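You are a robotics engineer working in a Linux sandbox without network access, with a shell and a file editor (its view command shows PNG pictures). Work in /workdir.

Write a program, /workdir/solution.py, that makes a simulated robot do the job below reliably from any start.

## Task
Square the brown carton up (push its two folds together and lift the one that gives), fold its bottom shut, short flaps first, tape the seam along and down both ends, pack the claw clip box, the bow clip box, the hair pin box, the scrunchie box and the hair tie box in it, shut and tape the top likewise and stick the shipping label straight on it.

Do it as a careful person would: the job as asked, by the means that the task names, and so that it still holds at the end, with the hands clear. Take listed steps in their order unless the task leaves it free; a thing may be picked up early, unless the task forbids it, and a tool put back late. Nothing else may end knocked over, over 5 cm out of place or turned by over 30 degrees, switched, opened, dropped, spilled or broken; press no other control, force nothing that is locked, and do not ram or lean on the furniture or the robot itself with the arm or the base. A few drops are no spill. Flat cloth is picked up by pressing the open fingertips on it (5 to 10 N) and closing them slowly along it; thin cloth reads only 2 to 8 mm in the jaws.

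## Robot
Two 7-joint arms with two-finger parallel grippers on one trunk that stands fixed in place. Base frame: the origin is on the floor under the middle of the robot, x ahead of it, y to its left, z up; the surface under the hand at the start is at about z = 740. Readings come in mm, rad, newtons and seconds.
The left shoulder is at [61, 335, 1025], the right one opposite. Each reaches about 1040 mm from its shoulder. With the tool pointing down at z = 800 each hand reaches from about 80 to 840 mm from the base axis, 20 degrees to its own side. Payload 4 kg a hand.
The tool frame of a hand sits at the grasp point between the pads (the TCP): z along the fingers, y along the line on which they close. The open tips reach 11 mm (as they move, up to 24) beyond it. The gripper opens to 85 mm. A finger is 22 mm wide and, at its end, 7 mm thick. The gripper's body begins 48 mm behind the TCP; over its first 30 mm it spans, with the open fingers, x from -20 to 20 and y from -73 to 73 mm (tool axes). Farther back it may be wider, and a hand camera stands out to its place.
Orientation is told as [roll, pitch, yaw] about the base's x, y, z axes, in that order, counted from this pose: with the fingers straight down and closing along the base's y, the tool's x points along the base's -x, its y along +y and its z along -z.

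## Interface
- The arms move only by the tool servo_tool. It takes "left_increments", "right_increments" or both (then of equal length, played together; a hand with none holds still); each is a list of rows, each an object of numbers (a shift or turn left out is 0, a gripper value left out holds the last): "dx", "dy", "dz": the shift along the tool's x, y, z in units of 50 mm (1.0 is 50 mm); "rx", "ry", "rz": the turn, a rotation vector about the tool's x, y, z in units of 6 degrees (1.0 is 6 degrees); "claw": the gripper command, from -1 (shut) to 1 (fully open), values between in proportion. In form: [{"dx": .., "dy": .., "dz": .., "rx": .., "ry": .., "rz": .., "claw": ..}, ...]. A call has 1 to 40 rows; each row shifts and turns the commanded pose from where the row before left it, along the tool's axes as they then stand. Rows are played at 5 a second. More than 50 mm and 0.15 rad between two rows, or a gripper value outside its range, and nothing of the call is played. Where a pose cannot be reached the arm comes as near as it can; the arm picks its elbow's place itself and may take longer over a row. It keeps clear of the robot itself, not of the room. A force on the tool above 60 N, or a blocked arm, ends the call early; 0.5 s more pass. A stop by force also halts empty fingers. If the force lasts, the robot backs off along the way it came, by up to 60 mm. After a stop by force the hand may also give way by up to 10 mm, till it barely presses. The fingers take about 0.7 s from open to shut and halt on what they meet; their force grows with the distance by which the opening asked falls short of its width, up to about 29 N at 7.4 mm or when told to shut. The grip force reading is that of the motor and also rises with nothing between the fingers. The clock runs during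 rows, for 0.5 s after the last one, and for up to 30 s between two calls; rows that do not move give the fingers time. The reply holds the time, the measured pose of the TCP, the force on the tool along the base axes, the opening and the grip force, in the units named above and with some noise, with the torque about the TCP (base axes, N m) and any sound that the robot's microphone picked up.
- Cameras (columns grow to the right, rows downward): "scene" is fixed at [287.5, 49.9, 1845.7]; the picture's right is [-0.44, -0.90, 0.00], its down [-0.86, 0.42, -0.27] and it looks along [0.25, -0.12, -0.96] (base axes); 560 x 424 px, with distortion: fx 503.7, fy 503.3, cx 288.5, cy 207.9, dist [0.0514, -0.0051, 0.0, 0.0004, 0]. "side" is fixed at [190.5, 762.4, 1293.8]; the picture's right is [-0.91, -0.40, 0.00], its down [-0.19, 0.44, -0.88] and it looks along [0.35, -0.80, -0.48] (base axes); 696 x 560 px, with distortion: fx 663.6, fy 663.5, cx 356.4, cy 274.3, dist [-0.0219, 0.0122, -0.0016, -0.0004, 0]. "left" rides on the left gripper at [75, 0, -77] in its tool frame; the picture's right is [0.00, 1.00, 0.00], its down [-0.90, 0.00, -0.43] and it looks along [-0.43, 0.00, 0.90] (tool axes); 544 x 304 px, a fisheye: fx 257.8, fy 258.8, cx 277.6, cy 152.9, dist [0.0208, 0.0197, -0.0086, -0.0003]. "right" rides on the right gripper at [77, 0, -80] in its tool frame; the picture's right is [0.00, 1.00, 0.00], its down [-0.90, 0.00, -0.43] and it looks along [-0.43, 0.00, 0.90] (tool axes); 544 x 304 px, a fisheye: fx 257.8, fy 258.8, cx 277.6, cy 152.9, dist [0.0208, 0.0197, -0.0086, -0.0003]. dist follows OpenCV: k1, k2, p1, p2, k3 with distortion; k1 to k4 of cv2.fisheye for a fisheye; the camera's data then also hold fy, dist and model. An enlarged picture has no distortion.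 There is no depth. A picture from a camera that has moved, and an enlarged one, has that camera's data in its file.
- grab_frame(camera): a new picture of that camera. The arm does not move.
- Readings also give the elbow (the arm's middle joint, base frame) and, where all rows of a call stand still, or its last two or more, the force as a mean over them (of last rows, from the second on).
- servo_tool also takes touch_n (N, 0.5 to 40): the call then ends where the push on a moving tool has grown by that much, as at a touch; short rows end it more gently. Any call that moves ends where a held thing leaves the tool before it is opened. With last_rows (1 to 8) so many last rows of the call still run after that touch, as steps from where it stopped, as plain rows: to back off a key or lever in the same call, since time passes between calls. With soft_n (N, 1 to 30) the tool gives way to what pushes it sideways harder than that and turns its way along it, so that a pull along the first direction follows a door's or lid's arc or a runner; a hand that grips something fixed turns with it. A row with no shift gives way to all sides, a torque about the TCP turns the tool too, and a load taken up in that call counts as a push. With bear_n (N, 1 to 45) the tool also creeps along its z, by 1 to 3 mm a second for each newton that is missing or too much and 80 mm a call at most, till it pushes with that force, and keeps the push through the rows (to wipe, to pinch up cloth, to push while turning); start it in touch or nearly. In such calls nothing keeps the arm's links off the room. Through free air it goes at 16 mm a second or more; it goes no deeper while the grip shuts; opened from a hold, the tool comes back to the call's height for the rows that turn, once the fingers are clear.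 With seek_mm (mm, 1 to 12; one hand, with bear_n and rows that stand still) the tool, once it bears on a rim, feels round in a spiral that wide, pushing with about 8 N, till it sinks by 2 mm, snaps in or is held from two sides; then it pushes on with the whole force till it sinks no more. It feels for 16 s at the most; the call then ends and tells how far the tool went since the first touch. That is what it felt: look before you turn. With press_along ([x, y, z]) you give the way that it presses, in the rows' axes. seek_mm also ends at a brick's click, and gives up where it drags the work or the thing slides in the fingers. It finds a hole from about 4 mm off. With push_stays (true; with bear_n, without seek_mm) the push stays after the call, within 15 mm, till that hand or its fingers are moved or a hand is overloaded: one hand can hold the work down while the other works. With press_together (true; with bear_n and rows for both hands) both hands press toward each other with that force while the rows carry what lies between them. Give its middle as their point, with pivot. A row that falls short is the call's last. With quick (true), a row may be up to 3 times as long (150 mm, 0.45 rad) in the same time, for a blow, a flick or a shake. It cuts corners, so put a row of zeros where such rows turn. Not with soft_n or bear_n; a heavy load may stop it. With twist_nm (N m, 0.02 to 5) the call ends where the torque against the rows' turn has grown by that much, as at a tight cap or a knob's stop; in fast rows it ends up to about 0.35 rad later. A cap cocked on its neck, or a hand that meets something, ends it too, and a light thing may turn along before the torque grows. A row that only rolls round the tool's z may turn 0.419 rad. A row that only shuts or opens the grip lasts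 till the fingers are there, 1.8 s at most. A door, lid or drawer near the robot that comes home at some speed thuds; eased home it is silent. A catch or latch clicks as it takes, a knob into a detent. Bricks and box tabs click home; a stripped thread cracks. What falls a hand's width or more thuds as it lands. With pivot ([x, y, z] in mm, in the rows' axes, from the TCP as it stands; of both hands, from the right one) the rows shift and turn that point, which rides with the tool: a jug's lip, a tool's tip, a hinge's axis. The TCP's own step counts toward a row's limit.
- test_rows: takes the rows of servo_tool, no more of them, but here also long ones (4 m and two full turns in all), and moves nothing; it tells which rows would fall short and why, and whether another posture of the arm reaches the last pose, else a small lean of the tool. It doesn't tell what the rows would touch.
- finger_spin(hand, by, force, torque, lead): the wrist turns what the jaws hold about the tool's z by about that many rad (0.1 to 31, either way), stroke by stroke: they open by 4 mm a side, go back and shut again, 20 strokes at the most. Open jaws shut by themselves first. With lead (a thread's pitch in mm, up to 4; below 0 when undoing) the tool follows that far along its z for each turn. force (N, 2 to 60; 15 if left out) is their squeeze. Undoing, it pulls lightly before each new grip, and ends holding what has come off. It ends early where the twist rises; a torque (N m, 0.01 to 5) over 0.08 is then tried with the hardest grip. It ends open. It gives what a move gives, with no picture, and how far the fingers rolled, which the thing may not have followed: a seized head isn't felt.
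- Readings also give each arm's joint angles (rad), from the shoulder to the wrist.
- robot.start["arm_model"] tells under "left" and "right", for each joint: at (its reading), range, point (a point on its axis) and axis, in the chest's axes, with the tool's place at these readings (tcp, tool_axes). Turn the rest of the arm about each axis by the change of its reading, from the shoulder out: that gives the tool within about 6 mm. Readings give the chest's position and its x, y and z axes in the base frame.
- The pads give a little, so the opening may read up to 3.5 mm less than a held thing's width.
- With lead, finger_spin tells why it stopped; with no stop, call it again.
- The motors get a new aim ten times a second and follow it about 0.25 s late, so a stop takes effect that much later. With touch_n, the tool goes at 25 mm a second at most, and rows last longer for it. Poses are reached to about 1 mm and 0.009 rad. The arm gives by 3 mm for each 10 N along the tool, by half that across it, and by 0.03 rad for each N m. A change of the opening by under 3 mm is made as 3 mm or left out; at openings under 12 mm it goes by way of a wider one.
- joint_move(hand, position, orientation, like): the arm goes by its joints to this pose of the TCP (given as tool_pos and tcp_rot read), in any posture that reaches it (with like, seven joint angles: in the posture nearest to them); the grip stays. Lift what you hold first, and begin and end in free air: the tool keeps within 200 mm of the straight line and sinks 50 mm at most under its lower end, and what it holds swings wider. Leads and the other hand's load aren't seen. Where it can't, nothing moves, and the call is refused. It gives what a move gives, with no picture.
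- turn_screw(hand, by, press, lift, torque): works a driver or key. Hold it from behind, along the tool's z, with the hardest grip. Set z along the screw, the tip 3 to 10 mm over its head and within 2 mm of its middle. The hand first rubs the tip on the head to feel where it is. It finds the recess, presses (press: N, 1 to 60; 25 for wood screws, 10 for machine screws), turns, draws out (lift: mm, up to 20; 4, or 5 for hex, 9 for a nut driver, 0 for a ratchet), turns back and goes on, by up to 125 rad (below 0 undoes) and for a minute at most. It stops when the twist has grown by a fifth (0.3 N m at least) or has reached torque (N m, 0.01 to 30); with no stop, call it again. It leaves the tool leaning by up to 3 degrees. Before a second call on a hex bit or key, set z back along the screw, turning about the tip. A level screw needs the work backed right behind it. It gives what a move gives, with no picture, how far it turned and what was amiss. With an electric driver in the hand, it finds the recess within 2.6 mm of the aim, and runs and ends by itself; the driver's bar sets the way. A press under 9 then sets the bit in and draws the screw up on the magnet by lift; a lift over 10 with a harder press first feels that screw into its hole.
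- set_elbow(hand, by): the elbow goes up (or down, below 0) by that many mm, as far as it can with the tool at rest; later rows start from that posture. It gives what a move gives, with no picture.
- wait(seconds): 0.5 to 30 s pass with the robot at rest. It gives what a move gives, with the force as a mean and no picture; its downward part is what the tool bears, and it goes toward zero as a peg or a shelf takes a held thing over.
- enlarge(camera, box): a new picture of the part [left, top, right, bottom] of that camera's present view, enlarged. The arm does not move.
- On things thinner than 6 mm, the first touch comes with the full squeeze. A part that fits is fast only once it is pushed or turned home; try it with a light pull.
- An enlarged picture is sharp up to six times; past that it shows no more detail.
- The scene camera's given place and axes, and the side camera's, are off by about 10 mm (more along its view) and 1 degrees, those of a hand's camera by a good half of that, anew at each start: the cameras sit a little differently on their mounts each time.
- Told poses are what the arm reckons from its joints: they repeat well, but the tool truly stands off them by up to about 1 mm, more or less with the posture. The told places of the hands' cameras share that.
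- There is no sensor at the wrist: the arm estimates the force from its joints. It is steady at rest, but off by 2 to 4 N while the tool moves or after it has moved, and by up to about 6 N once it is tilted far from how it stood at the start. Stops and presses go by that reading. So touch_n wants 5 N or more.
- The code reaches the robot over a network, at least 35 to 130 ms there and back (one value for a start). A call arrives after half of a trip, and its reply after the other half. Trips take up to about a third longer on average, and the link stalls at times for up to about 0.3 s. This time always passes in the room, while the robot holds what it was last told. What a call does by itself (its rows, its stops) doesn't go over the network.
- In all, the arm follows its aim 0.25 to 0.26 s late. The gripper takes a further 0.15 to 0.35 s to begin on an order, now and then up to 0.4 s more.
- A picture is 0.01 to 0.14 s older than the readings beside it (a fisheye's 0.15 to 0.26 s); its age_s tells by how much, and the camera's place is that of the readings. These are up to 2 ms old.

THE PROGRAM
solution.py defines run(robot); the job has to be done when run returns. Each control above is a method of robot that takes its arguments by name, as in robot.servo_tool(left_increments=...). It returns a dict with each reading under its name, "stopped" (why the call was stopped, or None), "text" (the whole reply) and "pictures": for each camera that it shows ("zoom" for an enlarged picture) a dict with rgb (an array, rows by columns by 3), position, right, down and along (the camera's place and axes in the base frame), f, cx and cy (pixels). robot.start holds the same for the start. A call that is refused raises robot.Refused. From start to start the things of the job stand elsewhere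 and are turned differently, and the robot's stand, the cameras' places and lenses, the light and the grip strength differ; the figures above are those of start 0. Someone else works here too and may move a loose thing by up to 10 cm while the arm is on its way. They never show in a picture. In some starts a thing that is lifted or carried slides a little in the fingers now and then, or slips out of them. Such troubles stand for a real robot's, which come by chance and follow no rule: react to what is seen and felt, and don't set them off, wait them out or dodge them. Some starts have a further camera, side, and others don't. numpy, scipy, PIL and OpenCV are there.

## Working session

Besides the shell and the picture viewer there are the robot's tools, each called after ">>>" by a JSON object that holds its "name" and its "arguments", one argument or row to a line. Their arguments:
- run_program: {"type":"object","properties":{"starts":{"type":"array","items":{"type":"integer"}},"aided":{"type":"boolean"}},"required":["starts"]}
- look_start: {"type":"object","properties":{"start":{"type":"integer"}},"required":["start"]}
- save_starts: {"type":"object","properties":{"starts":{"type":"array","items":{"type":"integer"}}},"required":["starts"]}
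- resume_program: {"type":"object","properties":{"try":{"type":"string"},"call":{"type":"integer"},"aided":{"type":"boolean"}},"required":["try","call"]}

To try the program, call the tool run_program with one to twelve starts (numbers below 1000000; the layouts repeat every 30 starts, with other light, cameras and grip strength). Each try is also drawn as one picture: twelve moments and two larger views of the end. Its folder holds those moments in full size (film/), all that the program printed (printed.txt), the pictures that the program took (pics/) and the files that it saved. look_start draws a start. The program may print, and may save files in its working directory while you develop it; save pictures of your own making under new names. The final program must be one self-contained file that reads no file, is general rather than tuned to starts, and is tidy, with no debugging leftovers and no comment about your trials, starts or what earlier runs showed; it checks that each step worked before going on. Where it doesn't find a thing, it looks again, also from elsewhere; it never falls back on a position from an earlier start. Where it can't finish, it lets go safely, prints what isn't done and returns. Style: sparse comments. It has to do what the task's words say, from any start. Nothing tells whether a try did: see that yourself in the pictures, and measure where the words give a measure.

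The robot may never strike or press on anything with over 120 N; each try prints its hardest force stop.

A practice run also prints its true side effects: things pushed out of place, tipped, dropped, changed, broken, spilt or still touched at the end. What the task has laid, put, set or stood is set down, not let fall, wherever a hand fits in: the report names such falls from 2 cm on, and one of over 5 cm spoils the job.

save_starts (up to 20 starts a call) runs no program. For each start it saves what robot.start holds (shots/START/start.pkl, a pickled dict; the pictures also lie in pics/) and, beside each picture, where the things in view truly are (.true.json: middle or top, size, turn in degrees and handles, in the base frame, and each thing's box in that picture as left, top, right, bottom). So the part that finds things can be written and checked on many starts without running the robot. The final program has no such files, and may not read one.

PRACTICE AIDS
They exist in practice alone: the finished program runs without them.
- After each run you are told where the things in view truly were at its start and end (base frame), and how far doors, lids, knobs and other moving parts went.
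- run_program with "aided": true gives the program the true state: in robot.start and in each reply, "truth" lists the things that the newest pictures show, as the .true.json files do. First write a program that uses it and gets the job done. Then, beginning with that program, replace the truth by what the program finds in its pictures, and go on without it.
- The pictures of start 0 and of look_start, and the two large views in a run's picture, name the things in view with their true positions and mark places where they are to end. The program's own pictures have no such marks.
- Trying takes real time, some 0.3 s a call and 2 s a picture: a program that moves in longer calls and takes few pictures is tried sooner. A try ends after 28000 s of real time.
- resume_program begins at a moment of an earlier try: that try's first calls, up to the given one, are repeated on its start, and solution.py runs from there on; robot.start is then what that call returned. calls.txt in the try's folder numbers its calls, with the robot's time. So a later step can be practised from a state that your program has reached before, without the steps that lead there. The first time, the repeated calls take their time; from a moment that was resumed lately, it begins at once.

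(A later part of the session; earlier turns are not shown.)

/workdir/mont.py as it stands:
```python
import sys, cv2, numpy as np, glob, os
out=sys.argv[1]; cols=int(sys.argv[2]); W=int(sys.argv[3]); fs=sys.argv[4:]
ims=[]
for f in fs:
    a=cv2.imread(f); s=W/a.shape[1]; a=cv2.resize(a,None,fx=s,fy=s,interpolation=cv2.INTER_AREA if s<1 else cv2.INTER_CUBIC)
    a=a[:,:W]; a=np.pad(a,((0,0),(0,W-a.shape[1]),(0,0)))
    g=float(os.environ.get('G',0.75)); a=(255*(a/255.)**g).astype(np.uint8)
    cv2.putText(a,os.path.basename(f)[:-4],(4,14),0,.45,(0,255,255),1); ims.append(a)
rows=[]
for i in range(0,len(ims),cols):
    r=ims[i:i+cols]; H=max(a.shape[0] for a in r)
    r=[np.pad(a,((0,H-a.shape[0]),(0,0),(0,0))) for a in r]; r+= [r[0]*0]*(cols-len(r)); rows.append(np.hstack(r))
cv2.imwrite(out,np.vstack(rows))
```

>>> {"name": "resume_program", "arguments": {
  "try": "022_start7",
  "call": 186,
  "aided": true
}}

```text
start 7: the program ran to its end; ended at 349 s after 31 calls; force stops 0; side effects: ct carton back bottom is still touched; ct carton front bottom is still touched; ct gun is still touched; picture: runs/023_start7/film.png
truly, at the start (base frame, mm): brown carton middle [469.0, 49.0, 742.0], turned -96.0 degrees; claw clip box middle [562.0, -418.0, 761.0], turned -171.0 degrees; brown carton inside top [430.0, 54.0, 818.0], turned -96.0 degrees; bow clip box middle [464.0, -428.0, 757.0], turned -176.0 degrees; hair pin box middle [557.0, -350.0, 754.0], turned -175.0 degrees; scrunchie box middle [446.0, -326.0, 761.0], turned -169.0 degrees; hair tie box middle [548.0, -287.0, 758.0], turned -172.0 degrees; shipping label middle [531.0, 478.0, 815.0], turned -97.0 degrees; white order tray middle [506.0, -358.0, 747.0], turned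 -173.0 degrees; brown carton left wall middle [472.0, 79.0, 748.0], turned to 2.0 degrees (shut 90.0, open 0.0); brown carton left bottom flap middle [393.0, 88.0, 748.0], turned to 0.0 degrees (shut 90.0, open 0.0); brown carton front bottom flap middle [386.0, 59.0, 742.0], turned to 0.0 degrees (shut 90.0, open 0.0); brown carton left top flap middle [552.0, 70.0, 748.0], turned to 0.0 degrees (shut 90.0, open 0.0); brown carton front top flap middle [552.0, 40.0, 742.0], turned to 0.0 degrees (shut 90.0, open 0.0); brown carton back wall middle [452.0, -100.0, 751.0], turned to 178.0 degrees (shut 90.0, open 0.0); brown carton back bottom flap middle [369.0, -90.0, 751.0], turned to 0.0 degrees (shut 90.0, open 0.0)
truly, at the end (base frame, mm): brown carton middle [442.0, 43.0, 861.0], turned -136.0 degrees; claw clip box middle [562.0, -418.0, 761.0], turned -171.0 degrees; brown carton inside top [496.0, -12.0, 901.0], turned -136.0 degrees; bow clip box middle [464.0, -428.0, 757.0], turned -176.0 degrees; hair pin box middle [557.0, -350.0, 754.0], turned -175.0 degrees; scrunchie box middle [446.0, -326.0, 761.0], turned -169.0 degrees; hair tie box middle [548.0, -287.0, 758.0], turned -172.0 degrees; shipping label middle [531.0, 478.0, 815.0], turned -97.0 degrees; brown carton left bottom flap middle [546.0, 36.0, 903.0], turned to 89.7 degrees (shut 90.0, open 0.0); brown carton back bottom flap middle [524.0, -39.0, 907.0], turned to 89.9 degrees (shut 90.0, open 0.0); brown carton front bottom flap middle [469.0, 15.0, 907.0], turned to 89.7 degrees (shut 90.0, open 0.0); blue tape gun middle [399.0, -102.0, 1061.0], turned -122.0 degrees; brown carton right bottom flap middle [447.0, -60.0, 903.0], turned to 89.7 degrees (shut 90.0, open 0.0); brown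 carton back wall middle [550.0, -67.0, 861.0], turned to 89.9 degrees (shut 90.0, open 0.0); brown carton left wall middle [573.0, 63.0, 861.0], turned to 90.1 degrees (shut 90.0, open 0.0); brown carton right wall middle [420.0, -87.0, 861.0], turned to 90.1 degrees (shut 90.0, open 0.0)
truly, parts that move: brown carton left wall turns from 90 (shut) to 0 (open) degrees: 2 at the start, 2 to 90.2 on the way, 90.1 at the end; brown carton left bottom flap turns from 90 (shut) to 0 (open) degrees: 0 at the start, 0 to 89.7 on the way, 89.7 at the end; brown carton front bottom flap turns from 90 (shut) to 0 (open) degrees: 0 at the start, 0 to 89.8 on the way, 89.7 at the end; brown carton left top flap turns from 90 (shut) to 0 (open) degrees: 0 at the start, 0 to 0 on the way, -0 at the end; brown carton front top flap turns from 90 (shut) to 0 (open) degrees: 0 at the start, 0 to 0 on the way, 0 at the end; brown carton back wall turns from 90 (shut) to 0 (open) degrees: 178 at the start, 89.8 to 178 on the way, 89.9 at the end; brown carton back bottom flap turns from 90 (shut) to 0 (open) degrees: 0 at the start, 0 to 90 on the way, 89.9 at the end; brown carton right bottom flap turns from 90 (shut) to 0 (open) degrees: 89.7 at the start, 89.7 to 89.7 on the way, 89.7 at the end
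 t=331 l[-1,-2,-2] r[2,-4,7] bbf=90 bw=90 fbf=90 lbf=90 lw=90 rbf=90 rw=90 | c[441,40,861] y-136 t90
-130 FL [-2.8 -1.5 -0.8] T [0.7, -0.64, 0.46] FR [-1.3 -3.9  7.3] gap 22.1 h [-160.7   10.6  353. ] m [-178.3    4.   259. ] tilt 94 car [0. 0.] []
-122 FL [-1.1 -0.2 -2.9] T [0.36, -0.57, 0.31] FR [-1.2 -4.   7.3] gap 22.1 h [-153.    11.5  353. ] m [-169.8    4.1  260. ] tilt 94 car [0. 0.] []
-116 FL [-4.  -0.5 -1.8] T [0.52, 0.04, 0.28] FR [ 0.3 -3.7  6.6] gap 22.1 h [-147.3   11.6  353. ] m [-167.     4.2  260. ] tilt 94 car [0. 0.] []
-110 FL [-5.2 -0.5 -2.8] T [0.36, 0.42, 0.23] FR [ 1.3 -3.2  6.5] gap 22.3 h [-141.6   11.7  353. ] m [-162.7    4.2  261. ] tilt 94 car [1.4 0. ] []
-104 FL [-6.9 -1.7 -2.4] T [0.44, 0.5, 0.26] FR [ 2.4 -3.3  6.3] gap 22.8 h [-135.3   11.1  353. ] m [-159.2    3.6  261. ] tilt 94 car [2.1 0.7] []
-30 FL [-6.  -2.  -2.6] T [0.69, 0.31, 0.16] FR [ 2.7 -3.1  6.3] gap 22.8 h [-137.4   11.7  367. ] m [-159.2    5.   275. ] tilt 94 car [2.1 0.7] []
-15 FL [-7.1 -0.4 -4.1] T [0.34, 0.21, 0.31] FR [ 2.7 -3.1  6.2] gap 22.8 h [-136.    11.8  382. ] m [-159.2    5.   290. ] tilt 94 car [2.1 0.7] []
0 FL [-5.3 -0.3 -3.4] T [0.4, 0.39, 0.04] FR [ 2.7 -3.3  6.2] gap 22.8 h [-136.    11.8  397. ] m [-159.2    5.   305. ] tilt 94 car [2.1 0.7] []
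top FL [-6.9  0.   0.2] T [0.05, 0.62, 0.18] FR [ 2.7 -3.2  6.2] gap 23.3 h [-126.1   10.5  409. ] m [-151.4    3.   318. ] tilt 94 car [2.1 0.7] []
-80 FL [-8.2 -2.8  2.5] T [0.26, 0.68, 0.26] FR [ 2.6 -3.2  6.3] gap 25.2 h [-108.4   10.1  407. ] m [-141.5    3.2  318. ] tilt 93 car [2.1 0.7] []
-65 FL [-8.5 -2.9  5.3] T [0.16, 0.9, 0.05] FR [ 2.4 -3.1  6.5] gap 26.9 h [-90.7   9.7 407. ] m [-130.2    3.4  321. ] tilt 93 car [2.1 0.7] []
```

```bash
cd /workdir/runs/023* && tail -1 calls.txt && python3 ../../mont.py ../../tmp/m.png 2 600 z0.png z1.png z2.png z3.png
```

```text
217 348.8 s enlarge
```

View /workdir/tmp/m.png

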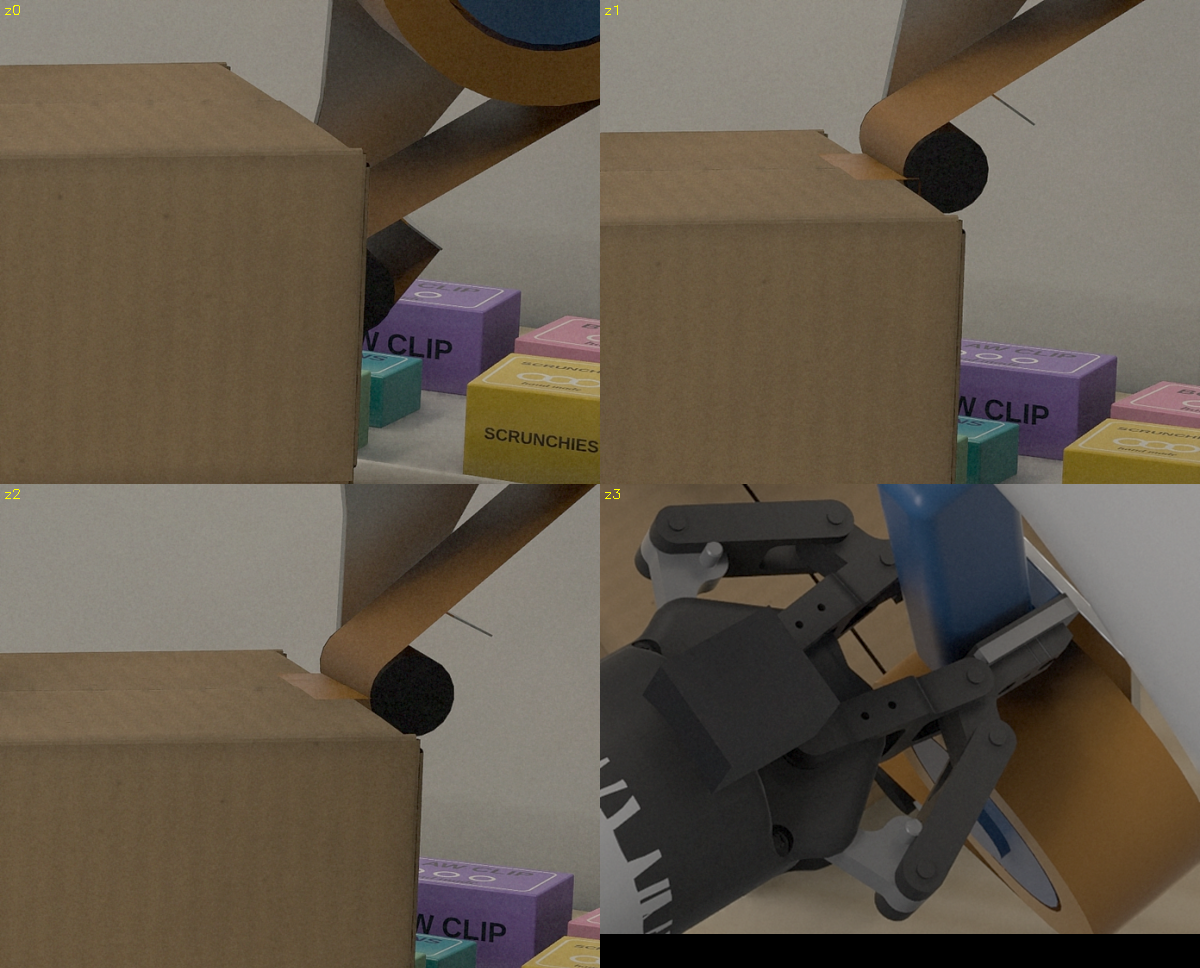

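```bash
cd /workdir && ls -la . src exp runs | head -120
```

```text
.:
total 80
drwxr-xr-x 10 agent agent  4096 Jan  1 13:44 .
drwxr-xr-x 22 root  root   4096 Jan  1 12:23 ..
drwxr-xr-x  2 agent agent  4096 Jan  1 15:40 __pycache__
drwxr-xr-x  2 agent agent  4096 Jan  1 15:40 exp
-rw-r--r--  1 agent agent  1456 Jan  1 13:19 ikstudy.py
-rwxr-xr-x  1 agent agent    83 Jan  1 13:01 mk.sh
-rw-r--r--  1 agent agent   719 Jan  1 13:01 mont.py
drwxr-xr-x  2 agent agent  4096 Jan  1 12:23 pics
drwxr-xr-x 24 agent agent  4096 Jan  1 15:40 runs
drwxr-xr-x 32 agent agent  4096 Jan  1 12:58 shots
-rw-r--r--  1 agent agent 19767 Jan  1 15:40 solution.py
drwxr-xr-x  2 agent agent  4096 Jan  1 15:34 src
drwxr-xr-x  3 agent agent  4096 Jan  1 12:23 start0
drwxr-xr-x  2 agent agent  4096 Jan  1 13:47 tmp
-rw-r--r--  1 agent agent  1081 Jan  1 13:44 tools.py

exp:
total 68
drwxr-xr-x  2 agent agent 4096 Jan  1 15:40 .
drwxr-xr-x 10 agent agent 4096 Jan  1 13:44 ..
-rw-r--r--  1 agent agent  747 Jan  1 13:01 e1.py
-rw-r--r--  1 agent agent  934 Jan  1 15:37 e10.py
-rw-r--r--  1 agent agent 1238 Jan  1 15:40 e11.py
-rw-r--r--  1 agent agent 1525 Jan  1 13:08 e2.py
-rw-r--r--  1 agent agent 1908 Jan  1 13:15 e3.py
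-rw-r--r--  1 agent agent 1008 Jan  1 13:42 e4.py
-rw-r--r--  1 agent agent  197 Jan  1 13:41 e4b.py
-rw-r--r--  1 agent agent 1709 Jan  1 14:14 e5.py
-rw-r--r--  1 agent agent 1507 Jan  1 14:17 e5b.py
-rw-r--r--  1 agent agent  885 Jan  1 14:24 e6.py
-rw-r--r--  1 agent agent  643 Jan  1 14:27 e6b.py
-rw-r--r--  1 agent agent  636 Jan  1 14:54 e6c.py
-rw-r--r--  1 agent agent  636 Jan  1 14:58 e7.py
-rw-r--r--  1 agent agent 1186 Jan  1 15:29 e8.py
-rw-r--r--  1 agent agent  360 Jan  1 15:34 e9.py

runs:
total 96
drwxr-xr-x 24 agent agent 4096 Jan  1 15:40 .
drwxr-xr-x 10 agent agent 4096 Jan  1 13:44 ..
drwxr-xr-x  4 agent agent 4096 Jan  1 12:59 003_start0
drwxr-xr-x  4 agent agent 4096 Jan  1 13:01 004_start0
drwxr-xr-x  4 agent agent 4096 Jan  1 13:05 005_start9
drwxr-xr-x  4 agent agent 4096 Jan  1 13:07 006_start9
drwxr-xr-x  4 agent agent 4096 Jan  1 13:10 007_start7
drwxr-xr-x  4 agent agent 4096 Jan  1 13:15 008_start7
drwxr-xr-x  4 agent agent 4096 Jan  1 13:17 009_start7
drwxr-xr-x  4 agent agent 4096 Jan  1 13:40 010_start0
drwxr-xr-x  4 agent agent 4096 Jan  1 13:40 010_start7
drwxr-xr-x  3 agent agent 4096 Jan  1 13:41 011_start7
drwxr-xr-x  4 agent agent 4096 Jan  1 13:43 012_start7
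drwxr-xr-x  4 agent agent 4096 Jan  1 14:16 013_start7
drwxr-xr-x  4 agent agent 4096 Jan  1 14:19 014_start7
drwxr-xr-x  4 agent agent 4096 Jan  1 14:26 015_start7
drwxr-xr-x  4 agent agent 4096 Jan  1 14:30 016_start7
drwxr-xr-x  4 agent agent 4096 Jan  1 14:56 017_start7
drwxr-xr-x  4 agent agent 4096 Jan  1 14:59 018_start7
drwxr-xr-x  4 agent agent 4096 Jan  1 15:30 019_start7
drwxr-xr-x  4 agent agent 4096 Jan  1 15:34 020_start7
drwxr-xr-x  4 agent agent 4096 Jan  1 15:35 021_start7
drwxr-xr-x  4 agent agent 4096 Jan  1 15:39 022_start7
drwxr-xr-x  4 agent agent 4096 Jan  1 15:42 023_start7

src:
total 60
drwxr-xr-x  2 agent agent  4096 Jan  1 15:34 .
drwxr-xr-x 10 agent agent  4096 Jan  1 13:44 ..
-rw-r--r--  1 agent agent  1684 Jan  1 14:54 arms7.py
-rw-r--r--  1 agent agent  7569 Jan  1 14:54 base0.py
-rw-r--r--  1 agent agent  2885 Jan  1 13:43 calib0.py
-rw-r--r--  1 agent agent  1406 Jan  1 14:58 cam.py
-rw-r--r--  1 agent agent 11139 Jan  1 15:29 core.py
-rw-r--r--  1 agent agent  1960 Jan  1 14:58 dev.py
-rw-r--r--  1 agent agent  2158 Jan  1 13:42 kin0.py
-rw-r--r--  1 agent agent  4321 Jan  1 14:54 mv0.py
-rw-r--r--  1 agent agent  4024 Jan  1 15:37 mv1.py
```

```bash
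cd /workdir && cat src/core.py
```

```text
import cv2
import numpy as np
from scipy.optimize import least_squares
from scipy.spatial.transform import Rotation

DEG = np.pi/180
X, Y, Z = np.eye(3)
DOWN = np.diag([-1., 1., -1.])
HANDS = ('left', 'right')
TABLE = 740.


class Failed(Exception):
    pass


def V(*a):
    return np.array(a, float)


def norm(v):
    return np.linalg.norm(v, axis=-1)


def unit(v):
    return v/norm(v)[..., None]


def level(v):
    return unit(V(v[0], v[1], 0))


def heading(deg):
    return V(np.cos(deg*DEG), np.sin(deg*DEG), 0)


def bearing(v):
    return np.arctan2(v[1], v[0])/DEG


def wrap(deg, period=360):
    return (deg+period/2) % period-period/2


def at_height(p, z):
    return V(p[0], p[1], z)


def turn(axis, deg):
    return Rotation.from_rotvec(unit(axis)*deg*DEG).as_matrix()


def rotvec(R):
    return Rotation.from_matrix(R).as_rotvec()


def frame(z, x):
    z = unit(z)
    x = unit(x-z*(z @ x))
    return np.column_stack([x, np.cross(z, x), z])


def tip_reach(gap):
    return 24.3-57*(1-np.sqrt(1-(gap/114-.103)**2))


def at_tip(tip, R, gap=0.):
    return tip-R[:, 2]*tip_reach(gap), R


def shift(pose, d):
    return pose[0]+d, pose[1]


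def steps_between(a, b, step, angle):
    return max(1, int(np.ceil(max(norm(b[0]-a[0])/step, norm(rotvec(a[1].T @ b[1]))/DEG/angle)-1e-6)))


def line(a, b, n):
    w = rotvec(a[1].T @ b[1])
    return [(a[0]+(b[0]-a[0])*k/n, a[1] @ Rotation.from_rotvec(w*k/n).as_matrix()) for k in range(1, n+1)]


def dense(start, ways, step=40., angle=8.):
    """Fills in rows between the given poses, equally many for each hand."""
    out = {h: [] for h in ways}
    for k in range(max(map(len, ways.values()))):
        ends = {h: (out[h][-1] if out[h] else start[h], w[min(k, len(w)-1)]) for h, w in ways.items()}
        n = max(steps_between(*e, step, angle) for e in ends.values())
        for h, e in ends.items():
            out[h] += line(*e, n)
    return out


class Arm:
    """Kinematics for many postures at once."""
    RADII = V(58, 60, 52, 52, 58, 50, 48, 52, 20, 24)

    def __init__(self, start, hand):
        m = start['arm_model'][hand]
        origin, axes = V(*start['chest position']), np.array(start['chest axes']).T
        self.zero = V(*m['at'])
        self.low, self.high = np.array(m['range']).T
        self.points = np.array(m['point']) @ axes.T+origin
        self.axes = unit(np.array(m['axis'])) @ axes.T
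        self.tcp, self.tool = axes @ m['tcp']+origin, axes @ np.array(m['tool_axes']).T
        self.cross = np.array([np.cross(a, np.eye(3)).T for a in self.axes])

    def forward(self, Q):
        d = (Q-self.zero)[:, :, None, None]
        turns = np.eye(3)+np.sin(d)*self.cross+(1-np.cos(d))*(self.cross @ self.cross)
        R, t = np.tile(np.eye(3), (len(Q), 1, 1)), np.zeros((len(Q), 3))
        P, A = [], []
        for i in range(7):
            P.append(R @ self.points[i]+t)
            A.append(R @ self.axes[i])
            R = R @ turns[:, i]
            t = P[-1]-R @ self.points[i]
        return R @ self.tcp+t, R @ self.tool, np.stack(P, 1), np.stack(A, 1)

    def solve(self, Q, pose, rounds):
        """Moves the joints as little as possible, as the arm's own control does."""
        for k in range(rounds+1):
            p, R, P, A = self.forward(Q)
            e = np.c_[(pose[0]-p)/300, rotvec(pose[1] @ R.transpose(0, 2, 1))]
            if k == rounds:
                return Q, norm(e)
            Jt = np.concatenate([np.cross(A, p[:, None]-P)/300, A], 2)
            dq = (Jt @ np.linalg.solve(Jt.transpose(0, 2, 1) @ Jt+1e-3*np.eye(6), e[..., None]))[..., 0]
            dq *= np.minimum(1, .4/(np.abs(dq).max(1, keepdims=True)+1e-9))
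            Q = np.clip(Q+dq, self.low, self.high)

    def balls(self, Q):
        p, R, P, _ = self.forward(Q)
        shoulder, elbow, wrist, flange = P[:, 1], P[:, 3], P[:, 5], P[:, 6]
        return np.stack([.4*shoulder+.6*elbow, elbow, (2*elbow+wrist)/3, (elbow+2*wrist)/3, wrist, (wrist+flange)/2,
                         flange, p-R[:, :, 2]*75, p, p+R @ V(76, 0, -85)], 1)


class Room:
    """What the links must keep clear of: the wall on the right and upright boxes."""

    def __init__(self):
        self.wall = -500.
        self.boxes = {}

    def put(self, name, middle, yaw, size):
        self.boxes[name] = at_height(middle, TABLE), turn(Z, yaw), V(size[0]/2, size[1]/2, size[2])

    def distance(self, P, skip=()):
        d = np.minimum(P[..., 1]-self.wall, P[..., 2]-TABLE)
        for name, (c, R, half) in self.boxes.items():
            if name not in skip:
                o = np.abs((P-c) @ R)-half
                d = np.minimum(d, norm(np.maximum(o, 0))+np.minimum(o.max(-1), 0))
        return d


class Bot:
    def __init__(self, robot):
        self.robot, self.last = robot, robot.start
        self.arm = {h: Arm(robot.start, h) for h in HANDS}
        self.room = Room()
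        self.random = np.random.default_rng(0)
        self.aim = {h: self.pose(h) for h in HANDS}

    def call(self, name, **args):
        reply = getattr(self.robot, name)(**args)
        if 'left_tool_pos' in reply:
            self.last = reply
        return reply

    def pose(self, h):
        return V(*self.last[h+'_tool_pos']), Rotation.from_euler('xyz', self.last[h+'_tcp_rot']).as_matrix() @ DOWN

    def joints(self, h):
        return V(*self.last[h+'_joint angles'])

    def force(self, h):
        return V(*self.last[h+'_wrist_force'])

    def gap(self, h):
        return self.last[h+'_finger_gap']

    def wait(self, seconds):
        self.call('wait', seconds=seconds)

    def rows(self, h, path, gap):
        rows, (p, R) = [], self.aim[h]
        for q, S in path:
            values = np.r_[R.T @ (q-p)/50, rotvec(R.T @ S)/DEG/6]
            rows.append(dict(zip(('dx', 'dy', 'dz', 'rx', 'ry', 'rz'), values.tolist())))
            p, R = q, S
        if gap is not None:
            rows[0]['claw'] = float(np.clip(gap/42.5-1, -1, 1))
        return rows

    def rows_off_wall(self, path):
        arm, Q = self.arm['right'], self.joints('right')[None]
        for k, pose in enumerate(path):
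            Q, _ = arm.solve(Q, pose, 2)
            if arm.balls(Q)[0, 1, 1] < self.room.wall+68:
                return k
        return len(path)

    def play(self, paths, gaps, letting_go=False, **options):
        """Plays the rows; tells whether an expected touch ended them."""
        done, total = 0, len(next(iter(paths.values())))
        while done < total:
            n = min(40, total-done)
            if 'right' in paths and self.rows_off_wall(paths['right'][done:done+n]) < n:
                self.call('set_elbow', hand='right', by=300)
                n = max(self.rows_off_wall(paths['right'][done:done+n]), min(n, 3))
            part = {h: p[done:done+n] for h, p in paths.items()}
            reply = self.call('servo_tool', **{h+'_increments': self.rows(h, p, gaps.get(h)) for h, p in part.items()}, **options)
            done += n
            short = [l for l in reply['text'].split('\n') if 'out of reach' in l]
            trouble = reply['stopped'] or (short and short[0])
            for h, p in part.items():
                self.aim[h] = self.pose(h) if trouble else p[-1]
            if trouble:
                if 'as much as was asked' in trouble:
                    return True
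                if letting_go and 'left the tool' in trouble:
                    rest = dense(self.aim, {h: p[-1:] for h, p in paths.items()}, 4)
                    return self.play(rest, gaps, True)
                raise Failed(trouble)
        return False

    def go(self, h, *poses, step=40., angle=8., gap=None, **options):
        return self.play(dense(self.aim, {h: poses}, step, angle), {h: gap}, **options)

    def both(self, *pairs, step=40., angle=8., gaps=(None, None), **options):
        ways = {h: [p[i] for p in pairs] for i, h in enumerate(HANDS)}
        return self.play(dense(self.aim, ways, step, angle), dict(zip(HANDS, gaps)), **options)

    def nudge(self, h, d, **options):
        return self.go(h, shift(self.aim[h], d), **options)

    def grip(self, h, gap, rows=5):
        self.play({h: [self.aim[h]]*rows}, {h: gap})

    def clearance(self, h, Q, other, count):
        arm = self.arm[h]
        B, r = arm.balls(Q)[:, :count], Arm.RADII[:count]
        free = (self.room.distance(B)-r).min(1)
        apart = (norm(B[:, :, None]-other)-r[:, None]-Arm.RADII).min((1, 2))
        base = (norm(B[:, 3:]-V(*arm.points[0][:2], 0)-Z*np.clip(B[:, 3:, 2:], 0, 1025))-r[3:]-55).min(1)
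        return np.minimum.reduce([free, apart, base])

    def follow(self, h, Q, path, other, count=7):
        """Where each posture ends on this path, and its least margin on the way."""
        arm, margin = self.arm[h], np.full(len(Q), 1e3)
        for pose in path:
            Q, miss = arm.solve(Q, pose, 3)
            joint = np.minimum(Q-arm.low, arm.high-Q).min(1)*250
            margin = np.minimum.reduce([margin, joint, self.clearance(h, Q, other, count), 100-miss*2e4])
        return Q, margin

    def postures(self, h, poses, other, tries=96):
        arm = self.arm[h]
        seeds = self.random.uniform((-1.6, 0, -1.8, .6, -2.6, -1.8, -2.8), (1.6, 1.9, 1.8, 2.4, 2.6, 1.8, 2.8), (tries, 7))
        seeds[0] = self.joints(h)
        Q, miss = arm.solve(seeds, poses[0], 25)
        Q = Q[miss < 2e-3]
        if not len(Q):
            return Q, np.zeros(0)
        return Q, self.follow(h, Q, dense({h: poses[0]}, {h: poses}, 50, 10)[h], other)[1]

    def other_arm(self, h):
        o = HANDS[h == 'left']
        return self.arm[o].balls(self.joints(o)[None])[0]

    def stage(self, h, poses, gap=None, alone=False):
        """Goes to the first pose, in a posture that is good for all of them."""
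        other = self.other_arm(h)
        later = other+1e4*Z if alone else other
        rest = dense({h: poses[0]}, {h: poses}, 50, 10)[h]
        here = self.joints(h)
        q, straight = self.follow(h, here[None], dense(self.aim, {h: poses[:1]})[h], other, 10)
        straight = min(straight[0]+15, self.follow(h, q, rest, later)[1][0])
        if straight < 35:
            Q, margin = self.postures(h, poses, later)
            for k in np.linspace(.1, .9, 9) if len(Q) else ():
                margin = np.minimum(margin, self.clearance(h, here+(Q-here)*k, other, 10)+15)
            score = np.minimum(margin, 60)-3*np.abs(Q-here).max(1)
            for i in np.argsort(-score)[:6]:
                if margin[i] < straight+8:
                    break
                try:
                    self.jump(h, poses[0], Q[i])
                    straight = margin[i]
                    break
                except self.robot.Refused:
                    continue
        self.go(h, poses[0], gap=gap)
        return straight

    def jump(self, h, pose, like):
        angles = Rotation.from_matrix(pose[1] @ DOWN.T).as_euler('xyz')
        reply = self.call('joint_move', hand=h, position=pose[0].tolist(), orientation=angles.tolist(), like=like.tolist())
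        self.aim[h] = self.pose(h)
        if reply['stopped']:
            raise Failed(reply['stopped'])
```

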